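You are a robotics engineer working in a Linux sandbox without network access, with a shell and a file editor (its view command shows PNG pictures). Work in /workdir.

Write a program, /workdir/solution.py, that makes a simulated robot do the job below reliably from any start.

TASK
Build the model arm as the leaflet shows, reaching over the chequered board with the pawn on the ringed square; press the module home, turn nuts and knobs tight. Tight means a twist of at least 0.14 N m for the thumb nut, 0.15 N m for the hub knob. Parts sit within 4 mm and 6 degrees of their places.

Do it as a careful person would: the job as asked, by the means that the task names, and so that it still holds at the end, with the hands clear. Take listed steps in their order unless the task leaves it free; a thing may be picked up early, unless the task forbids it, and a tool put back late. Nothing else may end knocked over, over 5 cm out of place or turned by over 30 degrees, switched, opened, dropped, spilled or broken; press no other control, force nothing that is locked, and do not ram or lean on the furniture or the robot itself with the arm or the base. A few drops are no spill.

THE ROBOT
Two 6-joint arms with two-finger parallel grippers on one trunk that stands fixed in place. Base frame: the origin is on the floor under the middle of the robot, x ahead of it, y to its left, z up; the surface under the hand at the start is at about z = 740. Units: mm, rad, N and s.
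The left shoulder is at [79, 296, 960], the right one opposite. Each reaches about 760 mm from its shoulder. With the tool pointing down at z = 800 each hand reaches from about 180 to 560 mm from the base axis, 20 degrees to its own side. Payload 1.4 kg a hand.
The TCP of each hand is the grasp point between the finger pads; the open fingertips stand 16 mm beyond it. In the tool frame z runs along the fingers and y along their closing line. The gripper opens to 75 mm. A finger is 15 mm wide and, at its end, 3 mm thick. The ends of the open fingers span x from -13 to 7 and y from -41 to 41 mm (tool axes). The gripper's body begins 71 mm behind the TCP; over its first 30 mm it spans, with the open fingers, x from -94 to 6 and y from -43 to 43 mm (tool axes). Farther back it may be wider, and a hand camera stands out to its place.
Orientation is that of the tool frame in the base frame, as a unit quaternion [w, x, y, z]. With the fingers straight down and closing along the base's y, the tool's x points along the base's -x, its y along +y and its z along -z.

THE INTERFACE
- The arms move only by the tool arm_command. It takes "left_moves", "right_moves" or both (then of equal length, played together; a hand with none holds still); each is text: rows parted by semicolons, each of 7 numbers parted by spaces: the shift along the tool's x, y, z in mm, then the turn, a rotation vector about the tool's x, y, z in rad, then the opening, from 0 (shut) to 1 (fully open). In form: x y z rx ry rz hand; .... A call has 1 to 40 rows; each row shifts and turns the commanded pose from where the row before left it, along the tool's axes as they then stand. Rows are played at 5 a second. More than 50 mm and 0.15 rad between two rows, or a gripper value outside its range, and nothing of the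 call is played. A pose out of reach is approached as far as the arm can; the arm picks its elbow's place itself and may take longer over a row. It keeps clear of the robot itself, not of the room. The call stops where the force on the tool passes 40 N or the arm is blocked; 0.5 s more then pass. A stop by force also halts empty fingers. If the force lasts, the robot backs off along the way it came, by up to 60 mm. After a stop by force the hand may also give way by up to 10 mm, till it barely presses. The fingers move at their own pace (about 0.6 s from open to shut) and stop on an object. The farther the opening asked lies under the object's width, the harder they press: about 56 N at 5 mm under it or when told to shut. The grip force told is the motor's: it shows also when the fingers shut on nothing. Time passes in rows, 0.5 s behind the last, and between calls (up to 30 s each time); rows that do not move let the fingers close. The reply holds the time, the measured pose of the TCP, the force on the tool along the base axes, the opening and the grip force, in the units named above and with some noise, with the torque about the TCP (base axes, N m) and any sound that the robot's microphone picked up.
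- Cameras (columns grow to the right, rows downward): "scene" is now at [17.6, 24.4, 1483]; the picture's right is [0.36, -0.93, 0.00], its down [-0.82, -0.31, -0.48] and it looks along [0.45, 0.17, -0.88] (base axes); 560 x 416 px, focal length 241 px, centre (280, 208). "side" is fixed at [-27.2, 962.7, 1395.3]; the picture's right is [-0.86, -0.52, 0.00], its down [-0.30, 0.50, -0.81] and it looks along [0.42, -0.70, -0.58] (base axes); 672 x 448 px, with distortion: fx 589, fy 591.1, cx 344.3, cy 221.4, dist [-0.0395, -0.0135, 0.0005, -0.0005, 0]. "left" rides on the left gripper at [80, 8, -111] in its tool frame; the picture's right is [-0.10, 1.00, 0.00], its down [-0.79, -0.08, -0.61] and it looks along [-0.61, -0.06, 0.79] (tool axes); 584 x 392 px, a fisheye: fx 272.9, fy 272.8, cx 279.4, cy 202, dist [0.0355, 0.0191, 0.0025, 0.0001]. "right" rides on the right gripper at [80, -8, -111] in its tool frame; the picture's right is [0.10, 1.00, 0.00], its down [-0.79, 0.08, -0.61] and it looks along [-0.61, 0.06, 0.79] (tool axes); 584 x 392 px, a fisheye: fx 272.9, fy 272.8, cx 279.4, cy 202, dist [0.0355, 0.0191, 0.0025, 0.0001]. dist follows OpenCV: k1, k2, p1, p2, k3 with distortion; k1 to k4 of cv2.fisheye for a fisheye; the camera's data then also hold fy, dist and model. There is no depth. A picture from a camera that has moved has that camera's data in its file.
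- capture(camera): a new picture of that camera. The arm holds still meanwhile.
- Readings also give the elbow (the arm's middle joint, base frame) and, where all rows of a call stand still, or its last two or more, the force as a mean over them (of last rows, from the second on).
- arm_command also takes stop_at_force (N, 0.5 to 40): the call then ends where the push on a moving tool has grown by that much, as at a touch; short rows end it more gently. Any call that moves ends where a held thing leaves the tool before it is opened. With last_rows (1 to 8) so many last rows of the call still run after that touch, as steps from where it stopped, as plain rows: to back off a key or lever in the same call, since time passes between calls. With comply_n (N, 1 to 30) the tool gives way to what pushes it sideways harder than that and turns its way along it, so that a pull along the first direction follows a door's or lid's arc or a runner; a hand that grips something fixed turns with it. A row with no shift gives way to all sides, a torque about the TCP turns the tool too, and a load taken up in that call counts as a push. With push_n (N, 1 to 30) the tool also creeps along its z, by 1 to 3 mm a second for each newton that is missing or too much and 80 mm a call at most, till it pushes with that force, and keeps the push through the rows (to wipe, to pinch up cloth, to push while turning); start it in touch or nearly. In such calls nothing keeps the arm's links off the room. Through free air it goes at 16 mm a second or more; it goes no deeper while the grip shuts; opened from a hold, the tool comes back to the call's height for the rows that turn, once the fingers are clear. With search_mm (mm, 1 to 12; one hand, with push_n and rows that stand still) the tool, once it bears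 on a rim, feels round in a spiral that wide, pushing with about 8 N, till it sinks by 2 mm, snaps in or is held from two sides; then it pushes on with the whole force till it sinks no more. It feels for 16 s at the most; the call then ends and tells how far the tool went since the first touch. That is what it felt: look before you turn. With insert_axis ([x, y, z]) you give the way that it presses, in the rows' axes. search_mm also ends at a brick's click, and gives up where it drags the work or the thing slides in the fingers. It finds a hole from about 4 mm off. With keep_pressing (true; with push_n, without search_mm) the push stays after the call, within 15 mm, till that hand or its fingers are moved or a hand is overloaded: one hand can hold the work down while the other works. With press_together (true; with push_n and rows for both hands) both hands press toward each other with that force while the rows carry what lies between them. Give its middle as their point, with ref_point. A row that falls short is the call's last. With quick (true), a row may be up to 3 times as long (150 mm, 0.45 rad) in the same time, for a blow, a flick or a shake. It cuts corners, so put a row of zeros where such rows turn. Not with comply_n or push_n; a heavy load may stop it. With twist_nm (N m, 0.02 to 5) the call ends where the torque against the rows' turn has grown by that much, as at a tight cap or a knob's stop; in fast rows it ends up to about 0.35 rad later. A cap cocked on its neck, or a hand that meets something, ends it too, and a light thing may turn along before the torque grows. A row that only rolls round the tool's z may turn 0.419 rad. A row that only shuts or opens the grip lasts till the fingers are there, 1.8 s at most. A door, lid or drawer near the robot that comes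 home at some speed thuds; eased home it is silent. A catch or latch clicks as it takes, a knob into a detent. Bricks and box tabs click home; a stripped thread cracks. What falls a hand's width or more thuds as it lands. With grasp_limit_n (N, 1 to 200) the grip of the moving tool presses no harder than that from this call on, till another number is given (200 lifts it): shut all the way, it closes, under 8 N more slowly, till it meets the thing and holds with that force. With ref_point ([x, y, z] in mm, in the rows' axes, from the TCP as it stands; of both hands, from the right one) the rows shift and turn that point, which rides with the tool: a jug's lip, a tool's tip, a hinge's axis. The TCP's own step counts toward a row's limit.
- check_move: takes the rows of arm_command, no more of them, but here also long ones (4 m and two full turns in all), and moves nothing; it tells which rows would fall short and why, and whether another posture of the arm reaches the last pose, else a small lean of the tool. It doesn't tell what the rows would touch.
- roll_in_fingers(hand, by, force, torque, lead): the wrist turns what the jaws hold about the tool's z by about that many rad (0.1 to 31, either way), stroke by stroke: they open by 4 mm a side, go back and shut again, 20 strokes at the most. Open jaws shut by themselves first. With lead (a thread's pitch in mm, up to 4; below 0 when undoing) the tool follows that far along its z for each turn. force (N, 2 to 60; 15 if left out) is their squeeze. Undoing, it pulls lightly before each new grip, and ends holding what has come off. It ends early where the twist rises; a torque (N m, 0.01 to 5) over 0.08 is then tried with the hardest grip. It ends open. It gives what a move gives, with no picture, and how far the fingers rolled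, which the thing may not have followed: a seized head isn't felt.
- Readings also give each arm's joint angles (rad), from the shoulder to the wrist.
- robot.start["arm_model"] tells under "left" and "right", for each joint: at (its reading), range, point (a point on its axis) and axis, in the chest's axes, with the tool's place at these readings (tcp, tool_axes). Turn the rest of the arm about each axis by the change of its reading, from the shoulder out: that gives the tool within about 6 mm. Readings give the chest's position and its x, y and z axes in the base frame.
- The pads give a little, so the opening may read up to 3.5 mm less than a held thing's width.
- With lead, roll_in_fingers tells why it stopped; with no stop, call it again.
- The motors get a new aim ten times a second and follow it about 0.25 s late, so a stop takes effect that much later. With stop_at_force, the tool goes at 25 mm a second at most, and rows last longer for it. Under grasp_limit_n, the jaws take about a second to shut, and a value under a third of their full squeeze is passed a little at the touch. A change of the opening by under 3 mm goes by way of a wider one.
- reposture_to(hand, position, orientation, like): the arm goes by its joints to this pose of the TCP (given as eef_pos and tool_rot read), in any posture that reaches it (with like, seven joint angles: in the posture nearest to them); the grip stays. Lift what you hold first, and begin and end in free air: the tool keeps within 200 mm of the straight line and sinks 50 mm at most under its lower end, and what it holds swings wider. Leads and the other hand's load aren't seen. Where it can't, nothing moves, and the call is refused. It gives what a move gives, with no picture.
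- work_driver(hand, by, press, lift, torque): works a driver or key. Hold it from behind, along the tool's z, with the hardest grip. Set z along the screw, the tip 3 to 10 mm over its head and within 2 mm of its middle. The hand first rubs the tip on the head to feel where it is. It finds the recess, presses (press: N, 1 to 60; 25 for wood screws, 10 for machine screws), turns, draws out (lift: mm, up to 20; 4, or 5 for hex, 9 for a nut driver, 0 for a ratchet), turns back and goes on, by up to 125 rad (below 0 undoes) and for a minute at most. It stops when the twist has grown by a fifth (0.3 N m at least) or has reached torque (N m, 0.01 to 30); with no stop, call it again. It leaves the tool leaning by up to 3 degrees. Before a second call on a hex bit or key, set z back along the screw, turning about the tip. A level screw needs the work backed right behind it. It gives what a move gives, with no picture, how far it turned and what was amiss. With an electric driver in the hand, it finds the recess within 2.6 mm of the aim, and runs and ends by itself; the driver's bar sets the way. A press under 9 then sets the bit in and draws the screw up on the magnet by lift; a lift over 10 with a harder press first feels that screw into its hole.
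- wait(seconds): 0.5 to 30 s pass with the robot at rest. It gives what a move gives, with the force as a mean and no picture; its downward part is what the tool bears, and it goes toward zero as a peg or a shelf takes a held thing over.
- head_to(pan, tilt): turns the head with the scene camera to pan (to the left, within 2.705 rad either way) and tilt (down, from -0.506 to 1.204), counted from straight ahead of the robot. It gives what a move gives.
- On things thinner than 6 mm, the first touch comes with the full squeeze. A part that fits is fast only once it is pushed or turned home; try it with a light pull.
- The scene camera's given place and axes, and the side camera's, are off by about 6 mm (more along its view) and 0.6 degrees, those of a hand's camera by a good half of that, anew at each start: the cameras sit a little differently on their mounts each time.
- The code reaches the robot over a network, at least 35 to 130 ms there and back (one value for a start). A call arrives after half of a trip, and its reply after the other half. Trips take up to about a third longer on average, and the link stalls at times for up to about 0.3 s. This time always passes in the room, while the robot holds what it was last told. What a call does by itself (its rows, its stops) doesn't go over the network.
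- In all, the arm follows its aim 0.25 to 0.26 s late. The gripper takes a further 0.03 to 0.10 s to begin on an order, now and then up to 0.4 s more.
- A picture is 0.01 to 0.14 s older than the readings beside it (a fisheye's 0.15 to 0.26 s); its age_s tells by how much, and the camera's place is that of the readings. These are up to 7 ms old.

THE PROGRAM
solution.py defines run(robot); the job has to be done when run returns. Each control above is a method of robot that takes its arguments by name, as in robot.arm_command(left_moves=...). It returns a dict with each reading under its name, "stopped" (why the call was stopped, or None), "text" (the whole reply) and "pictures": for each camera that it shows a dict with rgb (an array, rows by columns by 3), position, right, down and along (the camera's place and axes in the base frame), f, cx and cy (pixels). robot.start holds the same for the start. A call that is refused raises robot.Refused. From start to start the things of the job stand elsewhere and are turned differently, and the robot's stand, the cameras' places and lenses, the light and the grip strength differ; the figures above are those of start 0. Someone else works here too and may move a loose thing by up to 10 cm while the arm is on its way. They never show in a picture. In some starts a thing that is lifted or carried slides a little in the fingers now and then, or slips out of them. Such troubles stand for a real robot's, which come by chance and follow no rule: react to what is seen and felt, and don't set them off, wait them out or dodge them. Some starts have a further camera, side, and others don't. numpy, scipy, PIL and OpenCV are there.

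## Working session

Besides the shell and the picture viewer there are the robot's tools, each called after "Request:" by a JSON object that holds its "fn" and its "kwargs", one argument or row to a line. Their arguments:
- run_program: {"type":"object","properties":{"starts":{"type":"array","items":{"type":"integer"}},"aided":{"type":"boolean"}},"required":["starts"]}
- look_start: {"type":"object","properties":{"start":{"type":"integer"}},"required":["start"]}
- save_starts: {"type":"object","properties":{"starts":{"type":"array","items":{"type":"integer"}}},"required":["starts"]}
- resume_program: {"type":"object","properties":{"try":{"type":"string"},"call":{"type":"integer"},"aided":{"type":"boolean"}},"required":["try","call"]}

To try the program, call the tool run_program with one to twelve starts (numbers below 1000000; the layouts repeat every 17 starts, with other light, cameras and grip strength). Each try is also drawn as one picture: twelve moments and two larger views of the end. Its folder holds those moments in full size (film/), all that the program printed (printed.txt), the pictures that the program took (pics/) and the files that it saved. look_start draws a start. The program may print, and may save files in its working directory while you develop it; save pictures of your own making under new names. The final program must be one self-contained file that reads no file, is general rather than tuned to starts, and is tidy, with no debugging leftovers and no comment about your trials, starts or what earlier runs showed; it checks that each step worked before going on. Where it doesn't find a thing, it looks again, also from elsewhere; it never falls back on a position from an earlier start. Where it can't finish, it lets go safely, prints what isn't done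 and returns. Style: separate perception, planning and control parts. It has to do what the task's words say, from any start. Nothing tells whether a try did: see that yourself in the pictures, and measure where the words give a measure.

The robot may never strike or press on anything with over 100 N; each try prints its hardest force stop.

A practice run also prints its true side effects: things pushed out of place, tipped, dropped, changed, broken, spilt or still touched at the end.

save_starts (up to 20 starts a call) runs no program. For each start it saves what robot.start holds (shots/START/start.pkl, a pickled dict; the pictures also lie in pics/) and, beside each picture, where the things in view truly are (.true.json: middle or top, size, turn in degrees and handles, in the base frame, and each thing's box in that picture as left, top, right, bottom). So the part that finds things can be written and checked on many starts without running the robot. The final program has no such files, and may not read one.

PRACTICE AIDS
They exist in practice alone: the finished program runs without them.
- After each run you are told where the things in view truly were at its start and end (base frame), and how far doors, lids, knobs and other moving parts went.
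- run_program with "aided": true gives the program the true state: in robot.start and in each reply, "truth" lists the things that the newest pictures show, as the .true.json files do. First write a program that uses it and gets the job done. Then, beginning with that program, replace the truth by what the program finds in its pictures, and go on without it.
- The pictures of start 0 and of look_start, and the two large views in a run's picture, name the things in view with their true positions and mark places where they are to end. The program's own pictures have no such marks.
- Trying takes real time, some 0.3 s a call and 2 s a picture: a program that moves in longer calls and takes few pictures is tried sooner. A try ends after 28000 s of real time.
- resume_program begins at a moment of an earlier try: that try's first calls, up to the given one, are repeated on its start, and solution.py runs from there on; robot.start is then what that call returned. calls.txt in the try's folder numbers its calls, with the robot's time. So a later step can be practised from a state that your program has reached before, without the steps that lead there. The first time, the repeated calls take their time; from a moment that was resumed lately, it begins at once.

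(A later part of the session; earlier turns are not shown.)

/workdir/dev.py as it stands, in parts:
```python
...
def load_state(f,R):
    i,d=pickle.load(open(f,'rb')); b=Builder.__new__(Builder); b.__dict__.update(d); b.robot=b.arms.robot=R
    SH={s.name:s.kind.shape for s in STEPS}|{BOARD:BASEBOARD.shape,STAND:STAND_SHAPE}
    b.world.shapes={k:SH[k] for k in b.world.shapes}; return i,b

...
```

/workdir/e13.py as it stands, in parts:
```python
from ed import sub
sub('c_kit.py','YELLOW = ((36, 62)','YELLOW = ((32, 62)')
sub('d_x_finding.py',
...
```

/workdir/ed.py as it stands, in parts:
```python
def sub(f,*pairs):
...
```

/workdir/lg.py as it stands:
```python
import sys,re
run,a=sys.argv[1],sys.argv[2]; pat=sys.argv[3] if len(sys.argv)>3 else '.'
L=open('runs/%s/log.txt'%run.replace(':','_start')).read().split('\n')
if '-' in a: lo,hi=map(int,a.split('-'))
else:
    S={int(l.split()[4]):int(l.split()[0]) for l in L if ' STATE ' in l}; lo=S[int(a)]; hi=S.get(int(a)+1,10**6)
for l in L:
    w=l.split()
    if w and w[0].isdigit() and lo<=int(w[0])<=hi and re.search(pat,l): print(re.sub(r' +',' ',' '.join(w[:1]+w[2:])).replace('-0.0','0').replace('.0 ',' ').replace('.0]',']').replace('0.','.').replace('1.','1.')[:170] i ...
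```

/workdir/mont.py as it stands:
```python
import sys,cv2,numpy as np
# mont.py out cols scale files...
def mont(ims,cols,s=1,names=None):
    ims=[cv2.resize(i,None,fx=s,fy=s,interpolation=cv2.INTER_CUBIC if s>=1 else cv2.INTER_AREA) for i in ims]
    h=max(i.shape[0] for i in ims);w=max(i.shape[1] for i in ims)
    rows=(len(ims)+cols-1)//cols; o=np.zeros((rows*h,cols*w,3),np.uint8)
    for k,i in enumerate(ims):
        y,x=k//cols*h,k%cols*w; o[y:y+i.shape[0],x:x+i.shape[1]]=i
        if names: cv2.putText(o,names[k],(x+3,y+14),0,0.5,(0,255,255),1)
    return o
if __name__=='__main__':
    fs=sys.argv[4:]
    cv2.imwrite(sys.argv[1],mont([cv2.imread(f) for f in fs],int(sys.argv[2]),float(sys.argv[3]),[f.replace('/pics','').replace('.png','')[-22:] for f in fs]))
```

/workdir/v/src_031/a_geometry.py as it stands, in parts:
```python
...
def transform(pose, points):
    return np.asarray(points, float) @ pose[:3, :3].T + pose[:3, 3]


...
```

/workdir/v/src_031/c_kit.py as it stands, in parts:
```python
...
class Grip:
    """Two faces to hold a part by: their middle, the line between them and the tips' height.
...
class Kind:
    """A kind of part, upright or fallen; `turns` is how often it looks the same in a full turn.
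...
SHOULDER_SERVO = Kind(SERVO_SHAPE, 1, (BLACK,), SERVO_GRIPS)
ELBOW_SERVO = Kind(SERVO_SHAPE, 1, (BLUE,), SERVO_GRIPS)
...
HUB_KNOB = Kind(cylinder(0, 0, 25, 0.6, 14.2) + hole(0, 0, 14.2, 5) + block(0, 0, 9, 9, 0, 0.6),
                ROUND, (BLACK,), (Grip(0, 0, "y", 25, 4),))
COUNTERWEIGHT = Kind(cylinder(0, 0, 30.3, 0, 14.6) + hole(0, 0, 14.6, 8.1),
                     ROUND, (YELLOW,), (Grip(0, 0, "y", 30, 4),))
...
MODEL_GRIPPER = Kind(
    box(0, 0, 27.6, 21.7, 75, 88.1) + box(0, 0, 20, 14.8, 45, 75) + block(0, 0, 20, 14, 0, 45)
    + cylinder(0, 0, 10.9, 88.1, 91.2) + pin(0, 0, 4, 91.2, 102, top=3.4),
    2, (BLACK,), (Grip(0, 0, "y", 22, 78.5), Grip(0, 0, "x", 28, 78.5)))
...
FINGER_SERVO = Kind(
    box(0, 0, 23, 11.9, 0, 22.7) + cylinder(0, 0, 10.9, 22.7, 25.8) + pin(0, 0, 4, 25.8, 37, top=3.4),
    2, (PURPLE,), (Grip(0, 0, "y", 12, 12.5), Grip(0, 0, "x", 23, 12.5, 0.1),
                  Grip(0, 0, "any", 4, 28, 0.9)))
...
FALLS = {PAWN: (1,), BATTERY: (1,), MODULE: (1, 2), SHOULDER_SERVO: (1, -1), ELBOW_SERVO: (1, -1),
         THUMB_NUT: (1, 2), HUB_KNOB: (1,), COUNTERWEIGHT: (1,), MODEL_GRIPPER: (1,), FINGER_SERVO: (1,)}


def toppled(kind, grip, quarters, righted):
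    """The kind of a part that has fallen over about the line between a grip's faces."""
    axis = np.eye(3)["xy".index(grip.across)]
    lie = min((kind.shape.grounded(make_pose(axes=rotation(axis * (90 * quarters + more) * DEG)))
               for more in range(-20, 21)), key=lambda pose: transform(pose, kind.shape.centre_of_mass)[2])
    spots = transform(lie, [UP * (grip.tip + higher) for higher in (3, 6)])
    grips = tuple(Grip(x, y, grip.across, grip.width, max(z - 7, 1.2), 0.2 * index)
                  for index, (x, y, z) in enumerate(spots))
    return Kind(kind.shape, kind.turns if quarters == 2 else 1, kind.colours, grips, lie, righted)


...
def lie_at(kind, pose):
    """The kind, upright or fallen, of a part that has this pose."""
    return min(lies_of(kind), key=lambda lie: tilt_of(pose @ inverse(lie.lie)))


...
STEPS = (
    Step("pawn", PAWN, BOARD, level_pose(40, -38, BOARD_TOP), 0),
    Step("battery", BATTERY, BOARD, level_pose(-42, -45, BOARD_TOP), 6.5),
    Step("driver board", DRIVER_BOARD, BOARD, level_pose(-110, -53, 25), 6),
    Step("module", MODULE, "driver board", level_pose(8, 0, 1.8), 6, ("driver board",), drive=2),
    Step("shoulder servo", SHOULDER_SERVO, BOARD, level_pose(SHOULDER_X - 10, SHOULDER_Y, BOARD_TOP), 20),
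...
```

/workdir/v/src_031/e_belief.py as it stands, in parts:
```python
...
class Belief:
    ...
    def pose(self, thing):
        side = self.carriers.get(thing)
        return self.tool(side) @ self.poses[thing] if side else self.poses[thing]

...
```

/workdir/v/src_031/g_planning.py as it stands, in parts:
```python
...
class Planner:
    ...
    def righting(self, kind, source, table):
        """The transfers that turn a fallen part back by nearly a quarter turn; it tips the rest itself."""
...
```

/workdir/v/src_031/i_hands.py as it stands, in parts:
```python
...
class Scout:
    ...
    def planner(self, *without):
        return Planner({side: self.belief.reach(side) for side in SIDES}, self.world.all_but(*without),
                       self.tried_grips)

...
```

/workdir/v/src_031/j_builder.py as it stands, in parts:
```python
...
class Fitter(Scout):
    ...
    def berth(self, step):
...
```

```bash
cd /workdir; python lg.py 031:175 4 | cut -c1-170 | head -60; cat src/g_planning.py
```

```text
336 see baseboard .84/.84 n736 s1 [-.3 -0 .3 0 .1 -.1]
336 see driver board .81/.81 n224 s1 [.2 -.3 -0 .3 0 -.3]
336 see module .83/.87 n121 s1 [.4 .3 .6 -.3 -.8 .5] [.5 .5 .3 3.6 -1.1 .5]
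336 misfit True [.3 .1 .6]
336 STATE 336 4
336 == shoulder servo [('left', (1.5), (0, 0, 'x', 54, 19, .4, 0, .0), 32)]
338 see baseboard .82/.82 n929 s4 [.2 .1 -.7 .1 -.1 -.2]
338 see shoulder servo .83/.83 n325 s2 [1.5 .2 .8 .1 -0 .6]
339 descend [1.1 -1.3 11.1 -.2 -.3 -.1] .5
340 descend [-.1 .1 3.5 0 .2 -.2] .65
341 descend [1.3 -1.2 1.1 -.2 -.4 .1] -.9
342 shut 52.8 54
344 TEXT stopped in row 10 (left hand): the held thing left the tool; the commanded pose is now the measured one
344 SETBACK shoulder servo stopped in row 10 (left hand): the held thing left the tool; the commanded pose is now the measured one
349 see baseboard .88/.88 n1222 s2 [-.5 -.8 .4 -.1 -.1 -.1]
351 see baseboard .81/.81 n269 s2 [-.7 .1 -.7 .1 0 -.1]
353 see baseboard .93/.94 n925 s1 [-.7 .1 -.3 -0 0 -0]
353 candidate 2 .5 275 .60317534 [414.8 105.5 759.2]
353 candidate 3 .54 285 .6683631 [425.4 113.5 750]
353 candidate 3 .54 285 .6687086 [425.4 113.5 750]
353 candidate 4 .72 287 .6683777 [425.4 113.5 750]
353 candidate 4 .72 287 .6682521 [425.4 113.5 750]
353 candidate 4 .72 287 .6681689 [425.5 113.5 750]
353 found shoulder servo [425.5 113.5 750] [.1 -1 0]
353 == shoulder servo FALLEN []
353 SETBACK shoulder servo no hand can take it to its place
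355 == shoulder servo FALLEN []
355 SETBACK shoulder servo no hand can take it to its place
357 == shoulder servo FALLEN []
357 SETBACK shoulder servo no hand can take it to its place
359 == shoulder servo FALLEN []
359 SETBACK shoulder servo no hand can take it to its place
361 == shoulder servo FALLEN []
361 SETBACK shoulder servo no hand can take it to its place
363 == shoulder servo FALLEN []
363 SETBACK shoulder servo no hand can take it to its place
365 == shoulder servo FALLEN []
365 SETBACK shoulder servo no hand can take it to its place
367 == shoulder servo FALLEN []
367 SETBACK shoulder servo no hand can take it to its place
369 == shoulder servo FALLEN []
369 SETBACK shoulder servo no hand can take it to its place
369 FAIL shoulder servo no hand can take it to its place
369 STATE 369 104
# =============================================================================
# Planning: grasps, stopovers and paths
# =============================================================================

LEANS = np.array([-33, -24, -12, 0, 8, 16, 24, 32, 37, 41, 44, 46, 48, 50, 52, 53.5, 55, 57, 60, 64, 70]) * DEG
STEEP_LEAN = 40 * DEG
SIDE_VIEW_COST = 0.35 / DEG  # beyond that lean, the camera can hardly tell how far off a held nut is
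JAW_GAPS = (10.0, 6.0, 3.5)
HOVER = 12.0
LEAST_MARGIN = 0.04
DETOUR_COST, LAST_RESORT = 1.2, 5.0
EASY_PICKUP, HARD_PICKUP = 3.2, 4.5
PUSH_GAP, PUSH_COST, MOST_PUSH_PLANS = 3.0, 0.4, 150
LONGEST_STROKE = 200 * DEG
STROKE_GAP = 5.0
PATH_GAP, NARROW_GAP = 16.0, 7.0
CRUISE_HEIGHT = 45.0
JOINT_LEVERS = np.array([500, 450, 350, 250, 200, 120])
FURNITURE = (block(600, 0, 1000, 1800, TABLE_Z - 50, TABLE_Z) + block(40, 0, 246, 868, 798, 862)
             + block(0, 0, 100, 110, 600, 1500) + joined(block(60, y, 130, 130, 860, 1030) for y in (-300, 300)))


@dataclass
class Berth:
    """A pose of a part at rest, and how far it has to rise to come free."""
    pose: np.ndarray
    depth: float = 0.0


@dataclass
class Transfer:
    """One pick and place, with the tool's pose in the part's frame before and after the jaws shut."""
    cost: float
    side: str
    kind: Kind
    grip: Grip
    approach: np.ndarray
    grasp: np.ndarray
    target: Berth
    pick_opening: float
    release_opening: float


def grasp_of(grip, yaw, lean, roll=0.0):
    """The tool's pose with the end of the fingers over the grip's middle, at the tips' height."""
    axes = rotation((0, 0, yaw)) @ rotation((roll, 0, 0)) @ leaning_axes(lean)
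    anchor = axes @ (np.clip(lean / (8 * DEG), -4, 2.5) - 0.5, 0, FINGERTIP)
    lowest = min(axes[2] @ (x, side * (grip.width / 2 + 9), FINGERTIP)
                 for x in (-7, FINGER_FRONT) for side in (-1, 1))
    return make_pose((grip.x - anchor[0], grip.y - anchor[1], grip.tip - lowest), axes)


def grips_at(kind, lean):
    """The grips that keep the camera off the table at a lean.

    Steeply leaning fingers go all the way down, and past the middle of a nut or knob.
    """
    grips = kind.grips
    if kind in SCREWED and lean > STEEP_LEAN:
        grips = [replace(grips[0], tip=1.2, x=past, cost=cost) for past, cost in ((2.5, 0), (0, 0.6))]
    lowest = transform(grasp_of(replace(grips[0], tip=0), 0, lean), hand_hull(0).skeleton)[:, 2].min()
    return [grip for grip in grips if grip.tip + lowest > -1.5]


@cache
def grasps_of(kind):
    """Grips, each with a row of equivalent grasps: as the part is held, and as it is approached."""
    yaws = {"y": (0, 180), "x": (90, 270), "any": range(0, 360, 10)}
    symmetries = inverse(kind.lie) @ [level_pose(yaw=2 * np.pi * turn / kind.turns) for turn in range(kind.turns)]
    grips, *grasps = zip(*(
        (grip, symmetries @ grasp_of(grip, yaw * DEG, lean),
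         symmetries @ grasp_of(grip, yaw * DEG + grip.swing, lean, grip.roll))
        for lean in LEANS for grip in grips_at(kind, lean) for yaw in yaws[grip.across]
        if yaw - yaws[grip.across][0] < 360 / kind.turns))
    return grips, *np.array(grasps)


def widest_opening(kind, grip, grasp):
    """How far the hand can open at a grasp and stay clear of the rest of the part."""
    widest = 0
    for jaw_gap in sorted(JAW_GAPS):
        if kind.resting.gap(hand_hull(grip.width + 2 * jaw_gap), raised(kind.lie @ grasp, 2), 2) < 1.5:
            return widest
        widest = grip.width + 2 * jaw_gap
    return FULL_OPENING


def headroom(kind, grip, berth):
    """How far the hand rises at a berth to be clear of it, with the part or without."""
    return max(berth.depth, kind.resting.height - grip.tip) + HOVER


def reach_cost(reach, tools, rise):
    """How awkward tool poses are for an arm that also has to rise from them."""
    margin = np.minimum(*(reach.margin(tools + np.multiply.outer(height, level_pose(z=1) - np.eye(4)))
                          for height in (-6, rise)))
    cost = 0.8 * np.maximum(1 - margin / 0.16, 0) + (lean_of(tools) / (38 * DEG)) ** 2
    return np.where(margin > 0, cost + LAST_RESORT * (margin < LEAST_MARGIN), np.inf)


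def free_spots(kind, things, table, turns):
    """Berths on the table, well clear of the things, before each arm and between the two."""
    blocked = (footprint(things) | (table == 0)).astype(np.float32)
    half = int((kind.resting.radius + 30) / CELL)
    centred = level_pose(*-kind.resting.middle[:2])
    for yaw in np.arange(0, 359 / turns, 30) * DEG if kind is not MODEL_GRIPPER else ():
        turn = level_pose(yaw=yaw) @ centred
        cells = footprint(kind.resting.at(turn), -CELL * half, (2 * half + 1,) * 2)
        room = cv2.dilate(cells, round_kernel(18)).astype(np.float32)
        spots = MAP_CORNER + CELL * np.argwhere(cv2.filter2D(blocked, -1, room) < 0.5)
        anchors = (300, 0), (400, 0), (380, 280), (380, -280)
        for index in {norm(spots - anchor).argmin() for anchor in anchors if len(spots)}:
            yield Berth(level_pose(*spots[index], TABLE_Z) @ turn @ kind.lie)


def nearest_turn(kind, seat, pose):
    """The turn that leaves a part looking the same on its seat, and brings it nearest to a pose."""
    pitch = 2 * np.pi / kind.turns
    return level_pose(yaw=pitch * round(yaw_of(inverse(seat) @ pose) / pitch))


@cache
def pushing_hands():
    """Axes of a shut hand that leans about along x, each with points of the fingers below a bar's top."""
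    tip, section = ([(x, side * outer, z) for x in (FINGER_FRONT, back) for side in (-1, 1)]
                    for z, back, _, outer in FINGER_SECTIONS[:2])
    axes = np.array([rotation(UP * yaw * DEG) @ leaning_axes(lean * DEG) @ rotation(UP * roll * DEG)
                     for lean in range(12, 58, 3) for yaw in range(-32, 33, 8) for roll in range(-90, 91, 15)])
    points = np.linspace(tip, section, 16).reshape(-1, 3) @ axes.transpose(0, 2, 1)
    low = points[..., 2:] < points[..., 2:].min(1, keepdims=True) + BAR_HEIGHT - 1
    return axes, np.where(low, points, np.nan)


def pushes(kind, pose):
    """Pushes on a bar's ends and beside them: the spot, the way that it goes, and the bar's pose after it.

    A push away from the robot turns the bar; in any other the leaning fingers keep it from turning.
    """
    corners, across = kind.shape.solids[0], np.eye(3)["xy".index(kind.grips[0].across)]
    middle, half, along = corners.mean(0) * (1, 1, 0) + UP, np.ptp(corners, axis=0) / 2, np.cross(across, UP)
    for end, length in itertools.product((along, -along), (36, 18)):
        shift = pose[:3, :3] @ end * -2 * length
        yield transform(pose, middle + half * end), shift, shifted(pose, shift)
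        for face in (across, -across):
            spot, shift = transform(pose, middle + half * (0.7 * end + face)), pose[:3, :3] @ face * -length
            turn = np.cross(face, end) * np.arctan2(length, 1.4 * norm(half * end))
            pivot = transform(pose, middle - 0.7 * half * end)
            yield spot, shift, turned(pose, turn, pivot) if shift @ spot > 0 else shifted(pose, shift)


class Planner:
    """Plans for one part, among the things that stand round it; it shuns grips that were tried again."""

    def __init__(self, reaches, obstacles, tried=()):
        self.reaches, self.things, self.tried = reaches, obstacles, tried
        self.obstacles = obstacles + FURNITURE
        self._openings = {}

    def opening_at(self, tool, width, widest):
        """The cost of the tightness round a grip, and how far the hand can open there."""
        key = width, widest, *np.rint(tool[:3].ravel() * 50)
        if key not in self._openings:
            best = np.inf, None
            for cost, jaw_gap in zip((0, 0.1, 0.4), JAW_GAPS):
                opening = width + 2 * jaw_gap
                if cost >= best[0] or opening > widest:
                    continue
                hull = hand_hull(opening)
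                gap = self.obstacles.gap(hull, raised(tool, 3), 4)
                if gap > 1.5 and self.obstacles.gap(hull, raised(tool, 35), 2) > 1.5:
                    roofed = any(self.things.gap(hull, raised(tool, height), 5) < 5 for height in (55, 85))
                    best = min(best, (cost + 0.3 * (4 - gap) + roofed, opening))
            self._openings[key] = best
        return self._openings[key]

    def _best_turn(self, tools, costs, width, widest):
        """Cost, index and opening of the best of some equivalent tool poses."""
        best = np.inf, 0, None
        for index in np.argsort(costs):
            if costs[index] >= best[0]:
                break
            cost, opening = self.opening_at(tools[index], width, widest)
            if costs[index] + cost < best[0]:
                best = costs[index] + cost, index, opening
        return best

    def _options(self, kind, source, target):
        """Every hand and grasp with its least cost and, for both ends, its poses and costs."""
        grips, held, approached = grasps_of(kind)
        for side, reach in self.reaches.items():
            ends = []
            for berth, grasps, weight in ((source, approached, 0.6),
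                                          (target, held, 1.0) if target else (source, approached, 1.0)):
                rise = np.array([[headroom(kind, grip, berth)] for grip in grips])
                ends += berth.pose @ grasps, weight * reach_cost(reach, berth.pose @ grasps, rise)
            if kind in SCREWED and target and target.depth:
                ends[3] += SIDE_VIEW_COST * np.maximum(lean_of(ends[2]) - STEEP_LEAN, 0)
            least = ends[1].min(1) + ends[3].min(1)
            for i in np.flatnonzero(least < np.inf):
                yield least[i] + self.grip_cost(side, grips[i]), side, grips[i], held[i], *(end[i] for end in ends)

    def grip_cost(self, side, grip):
        return grip.cost + 0.7 * max(self.tried.count((side, grip)) - 1, 0)

    def transfer(self, kind, source, target, limit=np.inf):
        """The best way, if any costs less than the limit, to take a part from one berth to another.

        With no target, it is the best way to pick the part up.
        """
        best = None
        options = sorted(self._options(kind, source, target), key=lambda option: option[0])
        for least, side, grip, held, picks, pick_costs, places, place_costs in options:
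            if least >= limit:
                break
            span = (grip.width + 18 * abs(np.sin(grip.swing))) / np.cos(grip.swing)
            widest = widest_opening(kind, grip, held[0])
            pick_cost, i, pick_opening = self._best_turn(picks, pick_costs, round(span), widest)
            swung = picks[i] @ inverse(held[i])
            if pick_cost >= limit or grip.swing and self.things.gap(kind.shape, swung, 3) < 3:
                continue
            place_cost, j, release_opening = self._best_turn(places, place_costs, grip.width, widest)
            if pick_cost + place_cost + self.grip_cost(side, grip) < limit:
                limit = pick_cost + place_cost + self.grip_cost(side, grip)
                best = Transfer(limit, side, kind, grip, inverse(source.pose) @ picks[i], held[i],
                                Berth(places[j] @ inverse(held[i]), (target or source).depth),
                                pick_opening, min(release_opening, grip.width + 12))
        return best

    def is_tight(self, pickup, source):
        """Whether a pickup needs the jaws askew, or leaves the hand little room to draw back."""
        tool = source.pose @ pickup.approach
        back = UP - self.reaches[pickup.side].arm.outward(tool[:3, 3])
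        return pickup.grip.askew or self.things.gap(hand_hull(FULL_OPENING), shifted(tool, 70 * back), 20) < 20

    def route(self, kind, source, target, table):
        """The transfers to the target: one, or two by way of a stopover on the table."""
        direct = self.transfer(kind, source, target)
        limit = direct.cost - DETOUR_COST if direct else np.inf
        return limit > 0.5 and self.detour(kind, source, target, table, self, limit) or [direct] * bool(direct)

    def detour(self, kind, source, target, table, later, limit=np.inf):
        """The best two transfers by way of a stopover; the planner `later` plans the second."""
        def least_cost(spot):
            return sum(min((option[0] for option in self._options(kind, *leg)), default=np.inf)
                       for leg in ((source, spot), (spot, target)))

        best = []
        spots = [(least_cost(spot), spot) for spot in free_spots(kind, self.things + later.things, table, kind.turns)]
        for least, spot in sorted(spots, key=lambda entry: entry[0]):
            first = least < limit - 0.2 and self.transfer(kind, source, spot, limit)
            second = first and later.transfer(kind, first.target, target, limit - first.cost)
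            if second:
                best, limit = [first, second], first.cost + second.cost
        return best

    def righting(self, kind, source, table):
        """The transfers that turn a fallen part back by nearly a quarter turn; it tips the rest itself."""
        axis = unit(rotation_vector(inverse(kind.righted.lie) @ kind.lie))
        tilts = [(tilt / 10, make_pose(axes=rotation(axis * tilt * DEG))) for tilt in (8, 16)]
        tilted = [(cost, Berth(kind.shape.grounded(spot.pose @ tilt, TABLE_Z)))
                  for spot in free_spots(kind.righted, self.things, table, 1) for cost, tilt in tilts]
        direct = [(cost + leg.cost, leg) for cost, target in tilted if (leg := self.transfer(kind, source, target))]
        if direct:
            return [min(direct, key=lambda entry: entry[0])[1]]
        usable = [(cost + leg.cost, target) for cost, target in tilted if (leg := self.transfer(kind, target, None))]
        detours = (self.detour(kind, source, target, table, self)
                   for _, target in sorted(usable, key=lambda entry: entry[0]))
        return next(filter(None, detours), [])

    def turnabout(self, kind, source, table):
        """The transfer, if any, that leaves a part on the table turned as far as can be."""
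        spots = sorted(free_spots(kind, self.things, table, 1),
                       key=lambda spot: np.trace(inverse(source.pose) @ spot.pose))
        return next(filter(None, (self.transfer(kind, source, spot) for spot in spots)), None)

    def first_push(self, kind, pose, limit):
        """The first of some pushes, if any, that bring a bar to a pickup that costs less than the limit."""
        def cell(pose):
            return *np.rint(pose[:2, 3] / 15), round(yaw_of(pose) / (9 * DEG))

        best, room = None, self.things.gap(kind.shape, pose, 12)
        queue, reached = [(pose, [])], {cell(pose)}
        for start, earlier in queue:
            if limit < EASY_PICKUP + PUSH_COST * len(earlier) or len(queue) > MOST_PUSH_PLANS:
                break
            for spot, shift, end in pushes(kind, start):
                free = cell(end) not in reached and self.things.gap(kind.shape, end, room) >= room
                if push := free and self._push(spot, shift):
                    reached.add(cell(end))
                    queue.append((end, earlier + [push]))
                    effort = PUSH_COST * (len(earlier) + 1)
                    if pickup := self.transfer(kind, Berth(end), None, limit - effort):
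                        best, limit = (earlier + [push])[0], pickup.cost + effort
                        log('  pushes', len(earlier) + 1, limit, len(queue), end[:2, 3], yaw_of(end) / DEG)  #DEV
        return best

    def _push(self, spot, shift):
        """A hand, if any, and its poses to push with shut fingers from a spot along a shift."""
        way = unit(shift)
        spots = np.linspace(spot - PUSH_GAP * way, spot + shift + PUSH_GAP * way, int(norm(shift) / 20) + 2)
        for side, reach in sorted(self.reaches.items(), key=lambda entry: entry[1].arm.radius_of(spot)):
            tools = [None]
            for point in spots:
                tools.append(self._fingers_at(reach, point, way, tools[-1]))
                if tools[-1] is None:
                    break
            else:
                return side, tools[1:]
        return None

    def _fingers_at(self, reach, point, way, like):
        """The best pose, if any, that has shut fingers with their foremost edge, as they go this way, at a point."""
        axes, points = pushing_hands()
        frame = level_pose(*point, np.arctan2(*reach.arm.outward(point)[1::-1]))
        foremost = points[range(len(axes)), np.nanargmax(points @ (way @ frame[:3, :3]), 1)]
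        tools = np.tile(np.eye(4), (len(axes), 1, 1))
        tools[:, :3] = np.dstack([axes, -np.c_[foremost[:, :2], np.nanmin(points[..., 2], 1)]])
        tools = frame @ tools
        costs = reach_cost(reach, tools, HOVER)
        if like is not None:
            change = norm(norm((tools - like)[:, :3, :3]))
            costs += np.where(change < 0.45, change, np.inf)
        return next((tools[i] for i in costs.argsort() if costs[i] < LAST_RESORT
                     and self.obstacles.gap(hand_hull(0, room=0), raised(tools[i], 1), 1) >= 1), None)

    def resting_place(self, kind, side, grasp, width, table):
        """The best spot on the table for a part that a hand holds by this grasp, or None."""
        def cost(spot):
            tool = spot.pose @ grasp
            return (reach_cost(self.reaches[side], tool, kind.shape.height + HOVER)
                    + self.opening_at(tool, width, FULL_OPENING)[0])

        for lie in lies_of(kind):
            spot = min(free_spots(lie, self.things, table, 1), key=cost, default=None)
            if spot and cost(spot) < np.inf:
                return spot
        return None

    def vantage(self, side, tool, hull, blinds, camera, marks):
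        """A tool pose near this one from which its camera sees the marks past the blinds."""
        away = unit(tool[:3, :3] @ camera[:3, 3] * (-1, -1, 0))
        shifts = [away * ahead + np.cross(UP, away) * aside + UP * rise
                  for ahead in (0, 12) for aside in (0, -22, 22) for rise in (0, 10, 20)]

        def worth(shift):
            pose = shifted(tool, shift)
            if shift.any() and (self.reaches[side].margin(pose) < LEAST_MARGIN
                                or self.obstacles.gap(hull, pose, 8) < 8):
                return -np.inf
            hidden = blinds.hides(transform(inverse(pose), marks), camera[:3, 3], 2.5)
            return -hidden.sum() / (len(marks) + 1) - norm(shift) / 100

        return shifted(tool, max(shifts, key=worth))

    def stroke(self, grip, seat):
        """The hand, its first pose and the angle of the best clockwise stroke on a nut or knob."""
        step, best = 10 * DEG, (0, None, None, 0)
        for lean, (side, reach) in itertools.product(sorted(LEANS, key=abs), self.reaches.items()):
            ease = np.cos(lean) ** 4
            if best[0] >= ease * LONGEST_STROKE:
                break
            tools = np.array([seat @ grasp_of(grip, -yaw, lean) for yaw in np.arange(36) * step])
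            free = [cost < LAST_RESORT and self.obstacles.gap(hand_hull(grip.width + 2 * STROKE_GAP), tool, 4) > 3
                    for tool, cost in zip(tools, reach_cost(reach, tools, 22))]
            for first in range(len(tools)):
                angle = min((np.argmin(np.r_[np.roll(free, -first), False]) - 1) * step, LONGEST_STROKE)
                if ease * angle > best[0]:
                    best = ease * angle, side, tools[first], angle
        return best[1:]

    def path(self, side, start, goal, hull, gap):
        """Joint angles to pass between two tool poses with a hull this far from everything, or None."""
        reach = self.reaches[side]
        ends = [(pose[:3, 3], self.obstacles.gap(hull, pose, gap)) for pose in (start, goal)]
        near = norm(goal[:2, 3] - start[:2, 3]) < 50
        lowest = max(start[2, 3], goal[2, 3], TABLE_Z + CRUISE_HEIGHT + hull.height)
        routes = ([lifted(reach, start, lowest + rise, radius), lifted(reach, goal, lowest + rise, radius)]
                  for rise in (10, 40, 70, 100, 140, 190) for radius in (np.inf, 420, 320))
        for vias in itertools.chain([[]] * int(near), routes):
            corners = reach.joints(np.array([start, *vias, goal]))
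            if not np.isnan(corners).any() and all(reach.margin(via) > 0 for via in vias):
                if all(self._leg_is_clear(reach, *leg, hull, gap, ends) for leg in itertools.pairwise(corners)):
                    return corners
        return self.path(side, start, goal, hull, NARROW_GAP) if gap > NARROW_GAP else None

    def _leg_is_clear(self, reach, first, last, hull, gap, ends):
        count = int(norm((last - first) * JOINT_LEVERS) / 18) + 2
        for joints in np.linspace(first, last, count)[1:]:
            tool = reach.forward(joints)
            needed = min(gap, *(room - 2 + 0.12 * norm(tool[:2, 3] - end[:2]) for end, room in ends))
            if self.obstacles.gap(hull, tool, max(needed, 1)) < needed:
                return False
        return True


def lifted(reach, tool, height, radius):
    """A tool pose at this height and within this radius, leaning as little more as need be."""
    out = reach.arm.outward(tool[:3, 3])
    excess = max((tool[:3, 3] - reach.arm.base) @ out - radius, 0)
    tool = shifted(tool, UP * (height - tool[2, 3]) - out * excess)
    poses = [turned(tool, np.cross(out, UP) * lean * DEG, tool[:3, 3])
             for lean in (0, 6, -6, 12, -12, 20, 30, 40, 50, 60, 75)]
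    return poses[np.argmax(reach.margin(poses) > LEAST_MARGIN)]
```

View /workdir/runs/031_start175/film.png

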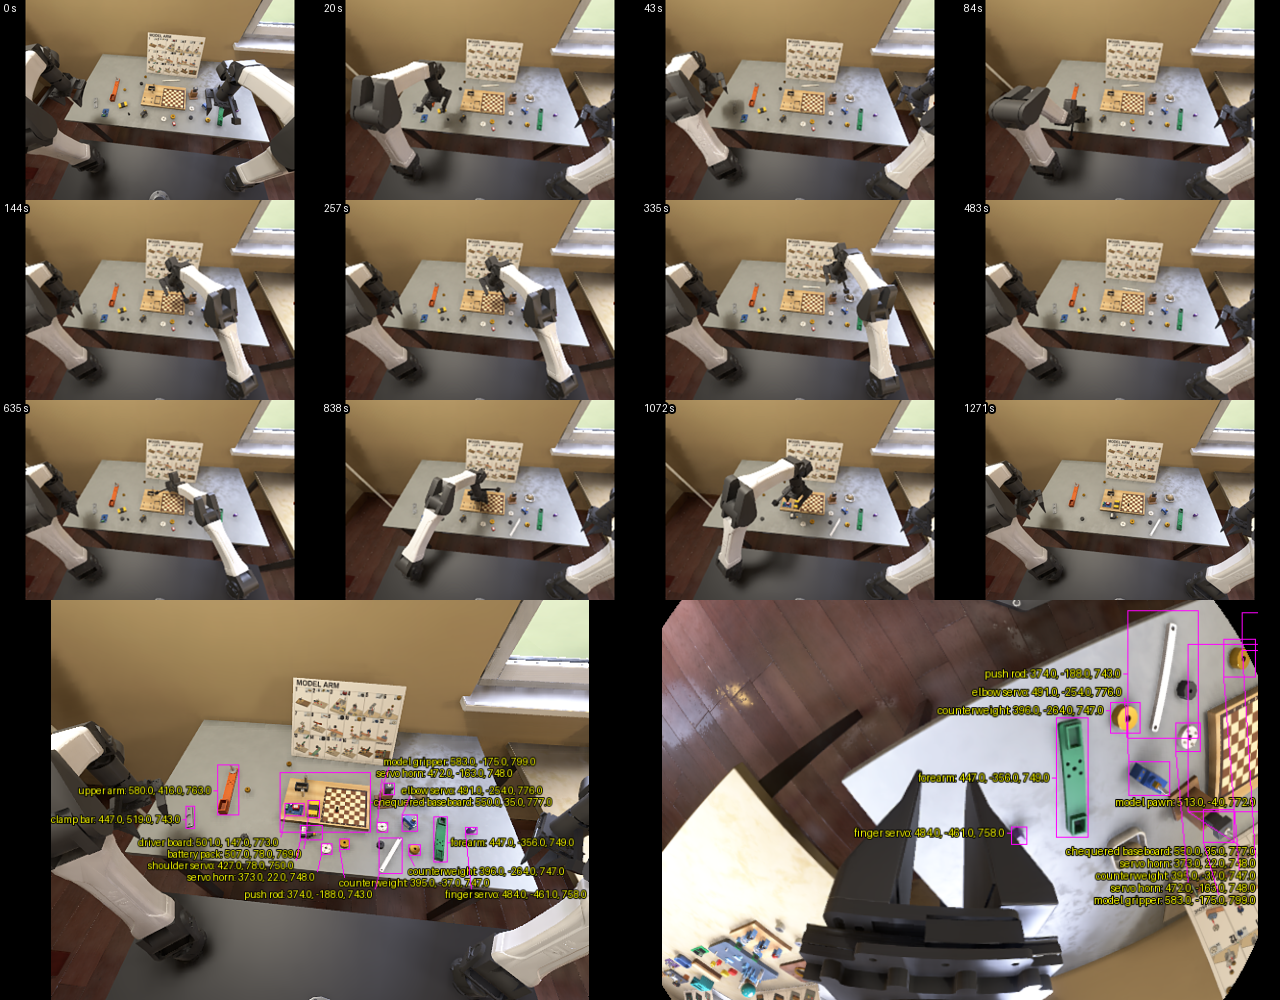

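```bash
cd /workdir; cat t92.py; sed -n 1,200p dev.py; python lg.py 031:175 0 'SETBACK|push |==|found' | cut -c1-150 | grep -v "  push" | head -40
```

```text
from dev import *
for f in sys.argv[1:]:
    i,b=load_state('/workdir/runs/%s.pkl'%f,None); st=STEPS[i%100]; t0=time.time()
    pl=b.planner(st.name); src=b.berth(st); tg=Berth(b.world.seat(st),st.entry+st.hurdle)
    r=pl.route(st.kind,src,tg,b.world.table)
    print(f,st.name,src.pose[:3,3],tg.pose[:3,3],[(t.side,round(t.cost,1),t.grip.across,round(np.arcsin(-(t.grasp)[2,0])/DEG),pl.reaches[t.side].margin(src.pose@t.grasp),pl.reaches[t.side].margin(t.target.pose@t.grasp),pl.reaches[t.side].margin(raised(t.target.pose@t.grasp,87))) for t in r],time.time()-t0)
import glob,pickle,os,sys,time,json
os.environ.setdefault('OPENBLAS_NUM_THREADS','1')
for _f in sorted(glob.glob('/workdir/src/*.py')): exec(compile(open(_f).read(),_f,'exec'))
from mont import mont
np.set_printoptions(suppress=True,precision=2,linewidth=170)
def shots(f):
    o=[];h=open(f,'rb')
    while True:
        try:o.append(pickle.load(h))
        except Exception: return o
def overlay(view,shapes,others=None,size=500,pad=12,gamma=0.7,box_=None):
    others=others or Shape()
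    px=[view.visible_edges(s,others)[1] for s in shapes]; a=np.concatenate(px)
    if len(a)==0: a=np.array([[0,0],[583,391.]])
    c=(a.min(0)+a.max(0))/2; h=(a.max(0)-a.min(0)).max()/2+pad
    if box_ is not None: c,h=np.array(box_[:2],float),box_[2]
    s=size/(2*h); M=np.array([[s,0,size/2-s*c[0]],[0,s,size/2-s*c[1]]])
    im=cv2.warpAffine(view.image,M,(size,size),flags=cv2.INTER_CUBIC)
    im=np.ascontiguousarray((255*(im.clip(0,255)/255)**gamma).astype(np.uint8)[...,::-1])
    for p,col in zip(px,[(0,255,0),(255,0,255),(255,255,0),(0,0,255)]*9):
        for u in p@M[:,:2].T+M[:,2]: cv2.circle(im,tuple(np.rint(u*16).astype(int)),12,col,-1,cv2.LINE_AA,4)
    return im
def sv(step): return np.r_[step[:3],step[3:]/DEG].round(2)
def record(d):
    R=shots(d+'/rec.pkl'); fs=sorted((int(os.path.basename(f).split('_')[0]),f) for f in glob.glob(d+'/pics/*.png'))
    caps=[c for c in R if c['name']=='capture']
    for c,(i,f) in zip(caps,fs[len(fs)-len(caps):]): c['file']=f
    return pickle.load(open(d+'/start.pkl','rb')),R
def picture(d,c):
    (k,p),=c['reply']['pictures'].items(); return k,dict(p,rgb=cv2.imread(c['file'])[...,::-1])

_LOG={}
def log(*a):
    a=[str(x).replace('np.float64','') if isinstance(x,list) else x for x in a]
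    if 'f' in _LOG:
        R=_LOG['R']; print('%d t%.0f'%(R.n,R.last['t']),*[np.round(x,2) if isinstance(x,float) else ('['+' '.join('%.1f'%y for y in x)+']') if isinstance(x,np.ndarray) and x.ndim==1 else x for x in a],file=_LOG['f'],flush=True)
def note_fit(view,thing,fit):
    if 'g' in _LOG: pickle.dump((_LOG['R'].n,thing,view.pose,fit.pose,fit.support,view.hand.solids),_LOG['g']); _LOG['g'].flush()
def start_log(robot):
    from rec import Rec
    R=Rec(robot); _LOG.update(R=R,f=open('log.txt','w'),g=open('fits.pkl','wb'),h=open('errs.pkl','wb')); R.log=log; return R

OPT={}
TRUE_NAME={BOARD:'chequered baseboard','pawn':'model pawn','battery':'battery pack','shoulder horn':'servo horn','elbow horn':'servo horn','first counterweight':'counterweight','second counterweight':'counterweight'}
def truth_of(b,thing):
    T=[t for t in b.robot.truth if t['name']==TRUE_NAME.get(thing,thing)]
    m=transform(b.belief.pose(thing),b.world.shapes[thing].middle)
    return min(T,key=lambda t:norm(m-t['centre'])) if T else None
def check(b,thing,show=True):
    """Logs belief minus truth, both relative to the baseboard."""
    if 'f' not in _LOG or not getattr(b.robot,'truth',None) or thing not in b.world.shapes: return
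    t,tb=truth_of(b,thing),truth_of(b,BOARD)
    if not t or not tb: return
    if thing==BOARD: return log('   truth board',tb['centre'],tb['yaw'],tb['tilt'])
    B=b.belief.pose(BOARD); TB=level_pose(*tb['centre'][:2],740,tb['yaw']*DEG)
    P=TB@inverse(B)@b.belief.pose(thing); m=transform(P,b.world.shapes[thing].middle); k=[s for s in STEPS if s.name==thing][0].kind
    e=np.r_[m-t['centre'],wrap(yaw_of(P)/DEG-t['yaw'],360/k.turns)*(k.turns!=ROUND)]
    ray=unit(transform(b.belief.pose(thing),b.world.shapes[thing].middle)-b.belief.pose(CAMERAS[b.side])[:3,3])
    pickle.dump((b.robot.n,thing,b.held==thing,e,ray,t,tb),_LOG['h']); _LOG['h'].flush()
    if show: log('   truth',thing,'err',e,'in board',transform(inverse(TB),t['centre']),'yaw',wrap(t['yaw']-tb['yaw'],360),'tilt',t['tilt'],'board',tb['centre'][:2],tb['yaw'])
def save_state(b,i):
    r=b.robot; b.robot=b.arms.robot=None
    pickle.dump((i,_plain(b)),open('state_%d.pkl'%r.n,'wb')); b.robot=b.arms.robot=r; log('STATE',r.n,i)
def load_state(f,R):
    i,d=pickle.load(open(f,'rb')); b=Builder.__new__(Builder); b.__dict__.update(d); b.robot=b.arms.robot=R
    SH={s.name:s.kind.shape for s in STEPS}|{BOARD:BASEBOARD.shape,STAND:STAND_SHAPE}
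    b.world.shapes={k:SH[k] for k in b.world.shapes}; return i,b

def quaternion_pose(position, quaternion):
    w, *vector = quaternion
    return make_pose(position, rotation(unit(vector) * 2 * np.arctan2(norm(vector), w)))
def _plain(b):
    import copy
    d={k:v for k,v in b.__dict__.items() if not callable(v)}; w=copy.copy(b.world); w.__dict__={k:v for k,v in w.__dict__.items() if not callable(v)}; d['world']=w; return d
36 == fetch shoulder knob left 1.52 Grip(x=0, y=0, across='y', width=25, tip=4, cost=0, swing=0, roll=.0) [380 297.5 740]
51 push right [730.8 -45.7 754.2] [-38.2 -24.1 1.8] [.7 .5 -.6] [.5 -.9 -.2]
54 see push rod .84/.84 n72 s1 [-.9 -4.3 -.6 0 -0 -.3]
59 push [5 -1.4 2.6 .2 -1.1 .2] -1.26
59 truth push rod err [11.5 5.9 -.7 1.6] in board [43.3 154.8 4] yaw -171 tilt 0 board [551, 35] -91
60 push [2.8 7 3 .5 -1.2 .4] -.32
60 truth push rod err [27.5 12.9 .3 6.6] in board [50.6 138.9 3] yaw -176 tilt 0 board [551, 35] -91
68 found push rod [688.4 -18.7 740] [0 0 1]
68 push right [668.2 -69.6 756.3] [22.6 -.3 -1] [.4 .3 -.9] [.6 -.8 -0]
70 see push rod .90/.90 n132 s0 [-.8 -.1 .2 0 -.1 -0]
75 push [3.3 4.7 5 .4 -1.1 .3] -.27
75 truth push rod err [-16 -.8 .3 -9.3] in board [50.3 152.9 3] yaw -168 tilt 0 board [551, 35] -91
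83 found push rod [703.3 -16.9 740] [0 0 1]
83 push right [727.6 -78.7 754] [-24.6 -3.5 .9] [.7 .3 -.7] [.5 -.9 -0]
85 see push rod .83/.83 n35 s0 [-.1 .9 .2 -0 -0 -.3]
90 push [4.1 1.3 0 .4 -1.2 -0] 1.59
90 truth push rod err [11.5 3.9 .3 1.1] in board [52.5 140.9 3] yaw -169 tilt 0 board [551, 35] -91
98 found push rod [693.9 -19.4 740] [0 0 1]
98 push left [663.6 31.7 756.1] [22.3 2.8 -.9] [.5 -.6 -.7] [.4 .8 -.4]
101 see push rod .73/.75 n97 s2 [-3.3 4.5 -0 -0 0 .1]
106 push [-.7 -.4 .2 -.2 .2 -.2] .64
106 truth push rod err [-11.3 4.1 .3 9] in board [51.4 150.9 3] yaw -178 tilt 0 board [551, 35] -91
115 found push rod [701.4 -18.4 740] [0 0 1]
115 push right [710.4 -81.4 755.6] [-23 .4 .7] [.6 .4 -.7] [.4 -.9 -.2]
117 see push rod .80/.79 n48 s0 [.8 1.2 .1 0 -0 -.1]
122 push [2.5 .2 .7 .4 -.9 -.2] 3.2
122 truth push rod err [12.2 2.2 .3 2.8] in board [51.6 138.9 3] yaw 179 tilt 0 board [551, 35] -91
130 found push rod [689.6 -19.5 740] [0 0 1]
130 push right [696.4 -76.3 755.3] [-23.2 2.6 1.3] [.6 .1 -.8] [-.2 1 -0]
132 see push rod .91/.90 n86 s3 [-3.2 3.6 -1 -0 .1 0]
137 push [6.7 -.3 1.9 1.4 -1.4 -.7] -.15
137 truth push rod err [7.8 2.3 .3 4] in board [50.8 127.9 3] yaw 175 tilt 0 board [551, 35] -91
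145 found push rod [677.2 -19.1 740] [0 0 1]
145 push left [683.5 67.7 755.6] [-4.3 -41.4 -.4] [.6 -.3 -.7] [.3 .9 -.2]
148 see push rod .79/.79 n26 s0 [.3 .6 0 -0 -0 .1]
154 push [-.4 1 -.4 .5 .5 0] .25
154 truth push rod err [1.3 13 .3 .1] in board [63.7 125.3 3] yaw 175 tilt 0 board [551, 35] -92
155 push [.6 .2 .3 -0 0 0] -.12
155 truth push rod err [5.3 35 .3 2.1] in board [85.8 122.1 3] yaw 173 tilt 0 board [551, 35] -92
164 found push rod [672 -54.7 740] [0 0 1]
```

```bash
cd /workdir; cat src/b_shapes.py | sed -n 1,135p; cat src/c_hand.py
```

```text
# =============================================================================
# The kit: shapes of the parts
# =============================================================================

EDGE_SPACING = 1.6
PLANES_PER_SOLID = 14


class Shape:
    """Convex solids, with the edges by which a camera can tell where they are.

    An edge sample is a row of: point (3), tangent (3), direction to the
    brighter side or zeros (3), weight. A cone is a row of: the middles of its
    two ends (6), their radii (2), weight; its outline depends on the view.
    """

    def __init__(self, solids=(), edges=(), cones=()):
        self.solids = [np.asarray(corners, float) for corners in solids]
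        self.edges = np.reshape(edges, (-1, 10))
        self.cones = np.reshape(cones, (-1, 9))

    def __add__(self, other):
        return joined([self, other])

    @cached_property
    def planes(self):
        """For each solid the rows (n, d) such that n.x + d <= 0 inside."""
        planes = np.tile([0.0, 0.0, 0.0, -1e3], (len(self.solids), PLANES_PER_SOLID, 1))
        for rows, corners in zip(planes, self.solids):
            faces = np.unique(ConvexHull(corners).equations.round(4), axis=0)
            rows[:len(faces)] = faces
        return planes

    @cached_property
    def corners(self):
        return np.concatenate(self.solids)

    @cached_property
    def bounds(self):
        """For each solid its lowest and highest coordinates."""
        return np.reshape([(c.min(0), c.max(0)) for c in self.solids], (-1, 2, 3))

    @cached_property
    def height(self):
        return self.corners[:, 2].max()

    @cached_property
    def middle(self):
        return (self.corners.min(0) + self.corners.max(0)) / 2

    @cached_property
    def centre_of_mass(self):
        return np.average(self.bounds.mean(1), 0, np.ptp(self.bounds, axis=1).prod(1))

    @cached_property
    def radius(self):
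        return norm((self.corners - self.middle)[:, :2]).max()

    @cached_property
    def skeleton(self):
        """Points along the edges of the solids, each of which joins two rings of corners."""
        rings = [np.stack(np.split(corners, 2)) for corners in self.solids]
        start = np.concatenate([np.r_[ring[0], ring[1], ring[0]] for ring in rings])
        end = np.concatenate([np.r_[*np.roll(ring, 1, 1), ring[1]] for ring in rings])
        counts = np.ceil(norm(end - start) / 5).clip(1, 40).astype(int)
        edge = np.repeat(np.arange(len(counts)), counts)
        share = (np.cumsum(counts)[edge] - np.arange(len(edge))) / counts[edge]
        return start[edge] + (end - start)[edge] * share[:, None]

    def at(self, pose):
        axes = pose[:3, :3].T
        edges, cones = self.edges, self.cones
        moved = Shape([transform(pose, corners) for corners in self.solids],
                      np.c_[transform(pose, edges[:, :3]), edges[:, 3:6] @ axes,
                            edges[:, 6:9] @ axes, edges[:, 9]],
                      np.c_[transform(pose, cones[:, :3]), transform(pose, cones[:, 3:6]),
                            cones[:, 6:]])
        moved.planes = self.planes @ inverse(pose)
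        return moved

    def grounded(self, pose, level=0.0):
        """The pose, raised or lowered so that the shape's lowest corner is at this level."""
        return raised(pose, level - transform(pose, self.corners)[:, 2].min())

    def edges_from(self, eye):
        """All edge samples, with the outlines that the cones show to this eye."""
        foot, top = self.cones[:, :3], self.cones[:, 3:6]
        foot_radius, top_radius, weight = self.cones[:, 6:].T
        length, axis = norm(top - foot), unit(top - foot)
        along = ((eye - foot) * axis).sum(1)
        across = eye - foot - along[:, None] * axis
        cosine = (foot_radius + (top_radius - foot_radius) * along / length) / (norm(across) + 1e-9)
        counts = np.where(np.abs(cosine) < 0.9, np.maximum(length / EDGE_SPACING - 0.37, 1), 0).astype(int)
        cone = np.repeat(np.arange(len(counts)), counts)
        share = ((np.cumsum(counts)[cone] - np.arange(len(cone))) / (counts[cone] + 1))[:, None]
        rows = [self.edges]
        for side in (-1, 1):
            sine = side * np.sqrt(np.maximum(1 - cosine ** 2, 0))
            out = cosine[:, None] * unit(across) + sine[:, None] * np.cross(axis, unit(across))
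            start = (foot + out * foot_radius[:, None])[cone]
            span = (top + out * top_radius[:, None])[cone] - start
            rows.append(np.c_[start + share * span, unit(span), 0 * span, weight[cone]])
        return np.concatenate(rows)

    def hides(self, points, eye, margin):
        """Which points the solids, grown by a margin, hide from the eye."""
        to_solid = self.bounds.mean(1) - eye
        reach = norm(self.bounds[:, 1] - self.bounds[:, 0]) / 2 + 2 * abs(margin)
        passing = (to_solid ** 2).sum(1) - (unit(points - eye) @ to_solid.T) ** 2
        point, solid = np.nonzero(passing < reach ** 2)
        planes = self.planes[solid]
        at_point = np.einsum("nkj,nj->nk", planes[..., :3], points[point]) + planes[..., 3] - margin
        at_eye = (self.planes @ np.r_[eye, 1])[solid] - margin
        crossing = at_point / (at_point - at_eye + 1e-12)
        enters = np.where(at_point > 0, np.where(at_eye > 0, 2, crossing), 0).max(1)
        leaves = np.where(at_eye > 0, crossing, 1).min(1).clip(max=1)
        return np.isin(np.arange(len(points)), point[enters < leaves])

    def clearance(self, points, enough):
        """A lower bound of the least distance of the points from the solids, up to `enough`."""
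        least = enough
        close = ((self.bounds[:, 0] < points.max(0) + enough)
                 & (self.bounds[:, 1] > points.min(0) - enough)).all(1)
        for planes, (low, high) in zip(self.planes[close], self.bounds[close]):
            near = points[((points > low - enough) & (points < high + enough)).all(1)]
            if len(near):
                least = min(least, (near @ planes[:, :3].T + planes[:, 3]).max(1).min())
        return least

    def gap(self, other, pose, enough):
        """The distance, up to `enough`, from another shape that has this pose."""
        points = transform(pose, other.skeleton)
        least = self.clearance(points, enough)
        near = ((self.skeleton > points.min(0) - enough) & (self.skeleton < points.max(0) + enough)).all(1)
        if least > 0 and near.any():
# The robot's hand, in its tool frame. A finger's cross-sections are given as z,
# x of the back edge, and y of the inner and outer face beyond half the opening.
FINGER_FRONT = 6.6
FINGER_SECTIONS = ((15.8, -7, 0.3, 3.2), (-8, -29, 0.8, 6.9), (-36, -55, 2, 18.5),
                   (-58, -92, 2.5, 22), (-72, -92, 2.5, 22))
FINGERTIP = 16.0
FULL_OPENING = 75.0


def hand_shape(opening):
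    solids = [[(x, side * (opening / 2 + y), z) for z, back, *faces in pair
               for x in (FINGER_FRONT, back) for y in faces]
              for side in (-1, 1) for pair in itertools.pairwise(FINGER_SECTIONS)]
    return Shape(solids) + block(-43, 0, 102, 90, -101, -58)


@cache
def hand_hull(opening, room=5):
    """The hand with its camera and wrist, and some room round its body."""
    camera = Shape([[(x, y, z) for y in (-26, 26)
                     for x, z in ((90, -98), (110, -124), (84, -144), (64, -118))]])
    body = block(-43, 0, 102 + 2 * room, 90 + 2 * room, -105, -58 + 0.6 * room)
    return joined([hand_shape(opening), body, camera,
                   block(30, 0, 100, 36, -140, -114), block(-48, 0, 84, 80, -215, -105)])


def finger_outline(opening):
    """The edges of the fingers that their own camera sees against the table."""
    segments = (((-4.1, -0.8, 13), (-42.5, 2.2, -22), 1), ((6.6, 3.14, 13), (6.6, 6.17, -4), 2),
                ((6.6, 7.65, -12), (6.6, 19.3, -40), 1), ((6.6, 0.94, 15.3), (6.6, 2.14, 15.3), 6))
    apart = np.array([0, opening / 2, 0])
    return joined(line((start + apart) * (1, side, 1), (end + apart) * (1, side, 1), weight)
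                  for side in (-1, 1) for start, end, weight in segments)
```

```bash
cd /workdir; cat > e18.py <<'EOF'
from ed import sub
sub('c_kit.py',
'''THUMB_NUT: (1, 2), HUB_KNOB: (1,), COUNTERWEIGHT: (1,), MODEL_GRIPPER: (1,), FINGER_SERVO: (1,)}
''',
'''THUMB_NUT: (1, 2), HUB_KNOB: (1,), COUNTERWEIGHT: (1,), MODEL_GRIPPER: (1,), FINGER_SERVO: (1,)}
# Where, along x, a part is held from bottom to top if not at its middle, and its height there.
SHOULDERS = {SHOULDER_SERVO: (-11, 35), ELBOW_SERVO: (-11, 35)}
''',
'''    """The kind of a part that has fallen over about the line between a grip's faces."""
''',
'''    """The kind of a part that has fallen over about the line between a grip's faces.

    It is stood up by these faces; by its bottom and top it can be drawn out of a tight spot.
    """
''',
'''    return Kind(kind.shape, kind.turns if quarters == 2 else 1, kind.colours, grips, lie, righted)
''',
'''    if quarters == 2:
        return Kind(kind.shape, kind.turns, kind.colours, grips, lie, righted)
    aside, height = SHOULDERS.get(kind, (0, round(kind.shape.height)))
    x, y, z = transform(lie, (aside, 0, height / 2))
    lengthwise = Grip(x, y, "y" if grip.across == "x" else "x", height, max(z - 7, 1.2), 1.0)
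    return Kind(kind.shape, 1, kind.colours, (*grips, lengthwise), lie, righted)
''')
EOF
python e18.py; cat > t105.py <<'EOF'
from dev import *
i,b=load_state('/workdir/runs/031_start175/state_369.pkl',None); st=STEPS[4]; t0=time.time()
pl=b.planner(st.name); src=b.berth(st); kind=lie_at(st.kind,src.pose)
r=pl.righting(kind,src,b.world.table)
print([(t.side,round(t.cost,1),t.grip,t.pick_opening,t.target.pose[:3,3]) for t in r],time.time()-t0)
EOF
python t105.py
```

```text
[('left', np.float64(1.5), Grip(x=np.float64(-11.0), y=np.float64(17.5), across='y', width=35, tip=np.float64(3.0000000000000018), cost=1.0, swing=0.0, roll=0.0), 55.0, array([385.43,  98.55, 750.  ])), ('right', np.float64(1.7), Grip(x=np.float64(0.0), y=np.float64(22.0), across='x', width=54, tip=np.float64(3.0000000000000018), cost=0.0, swing=0.0, roll=0.0), 74.0, array([ 342.5 , -235.  ,  741.39]))] 6.606199741363525
```

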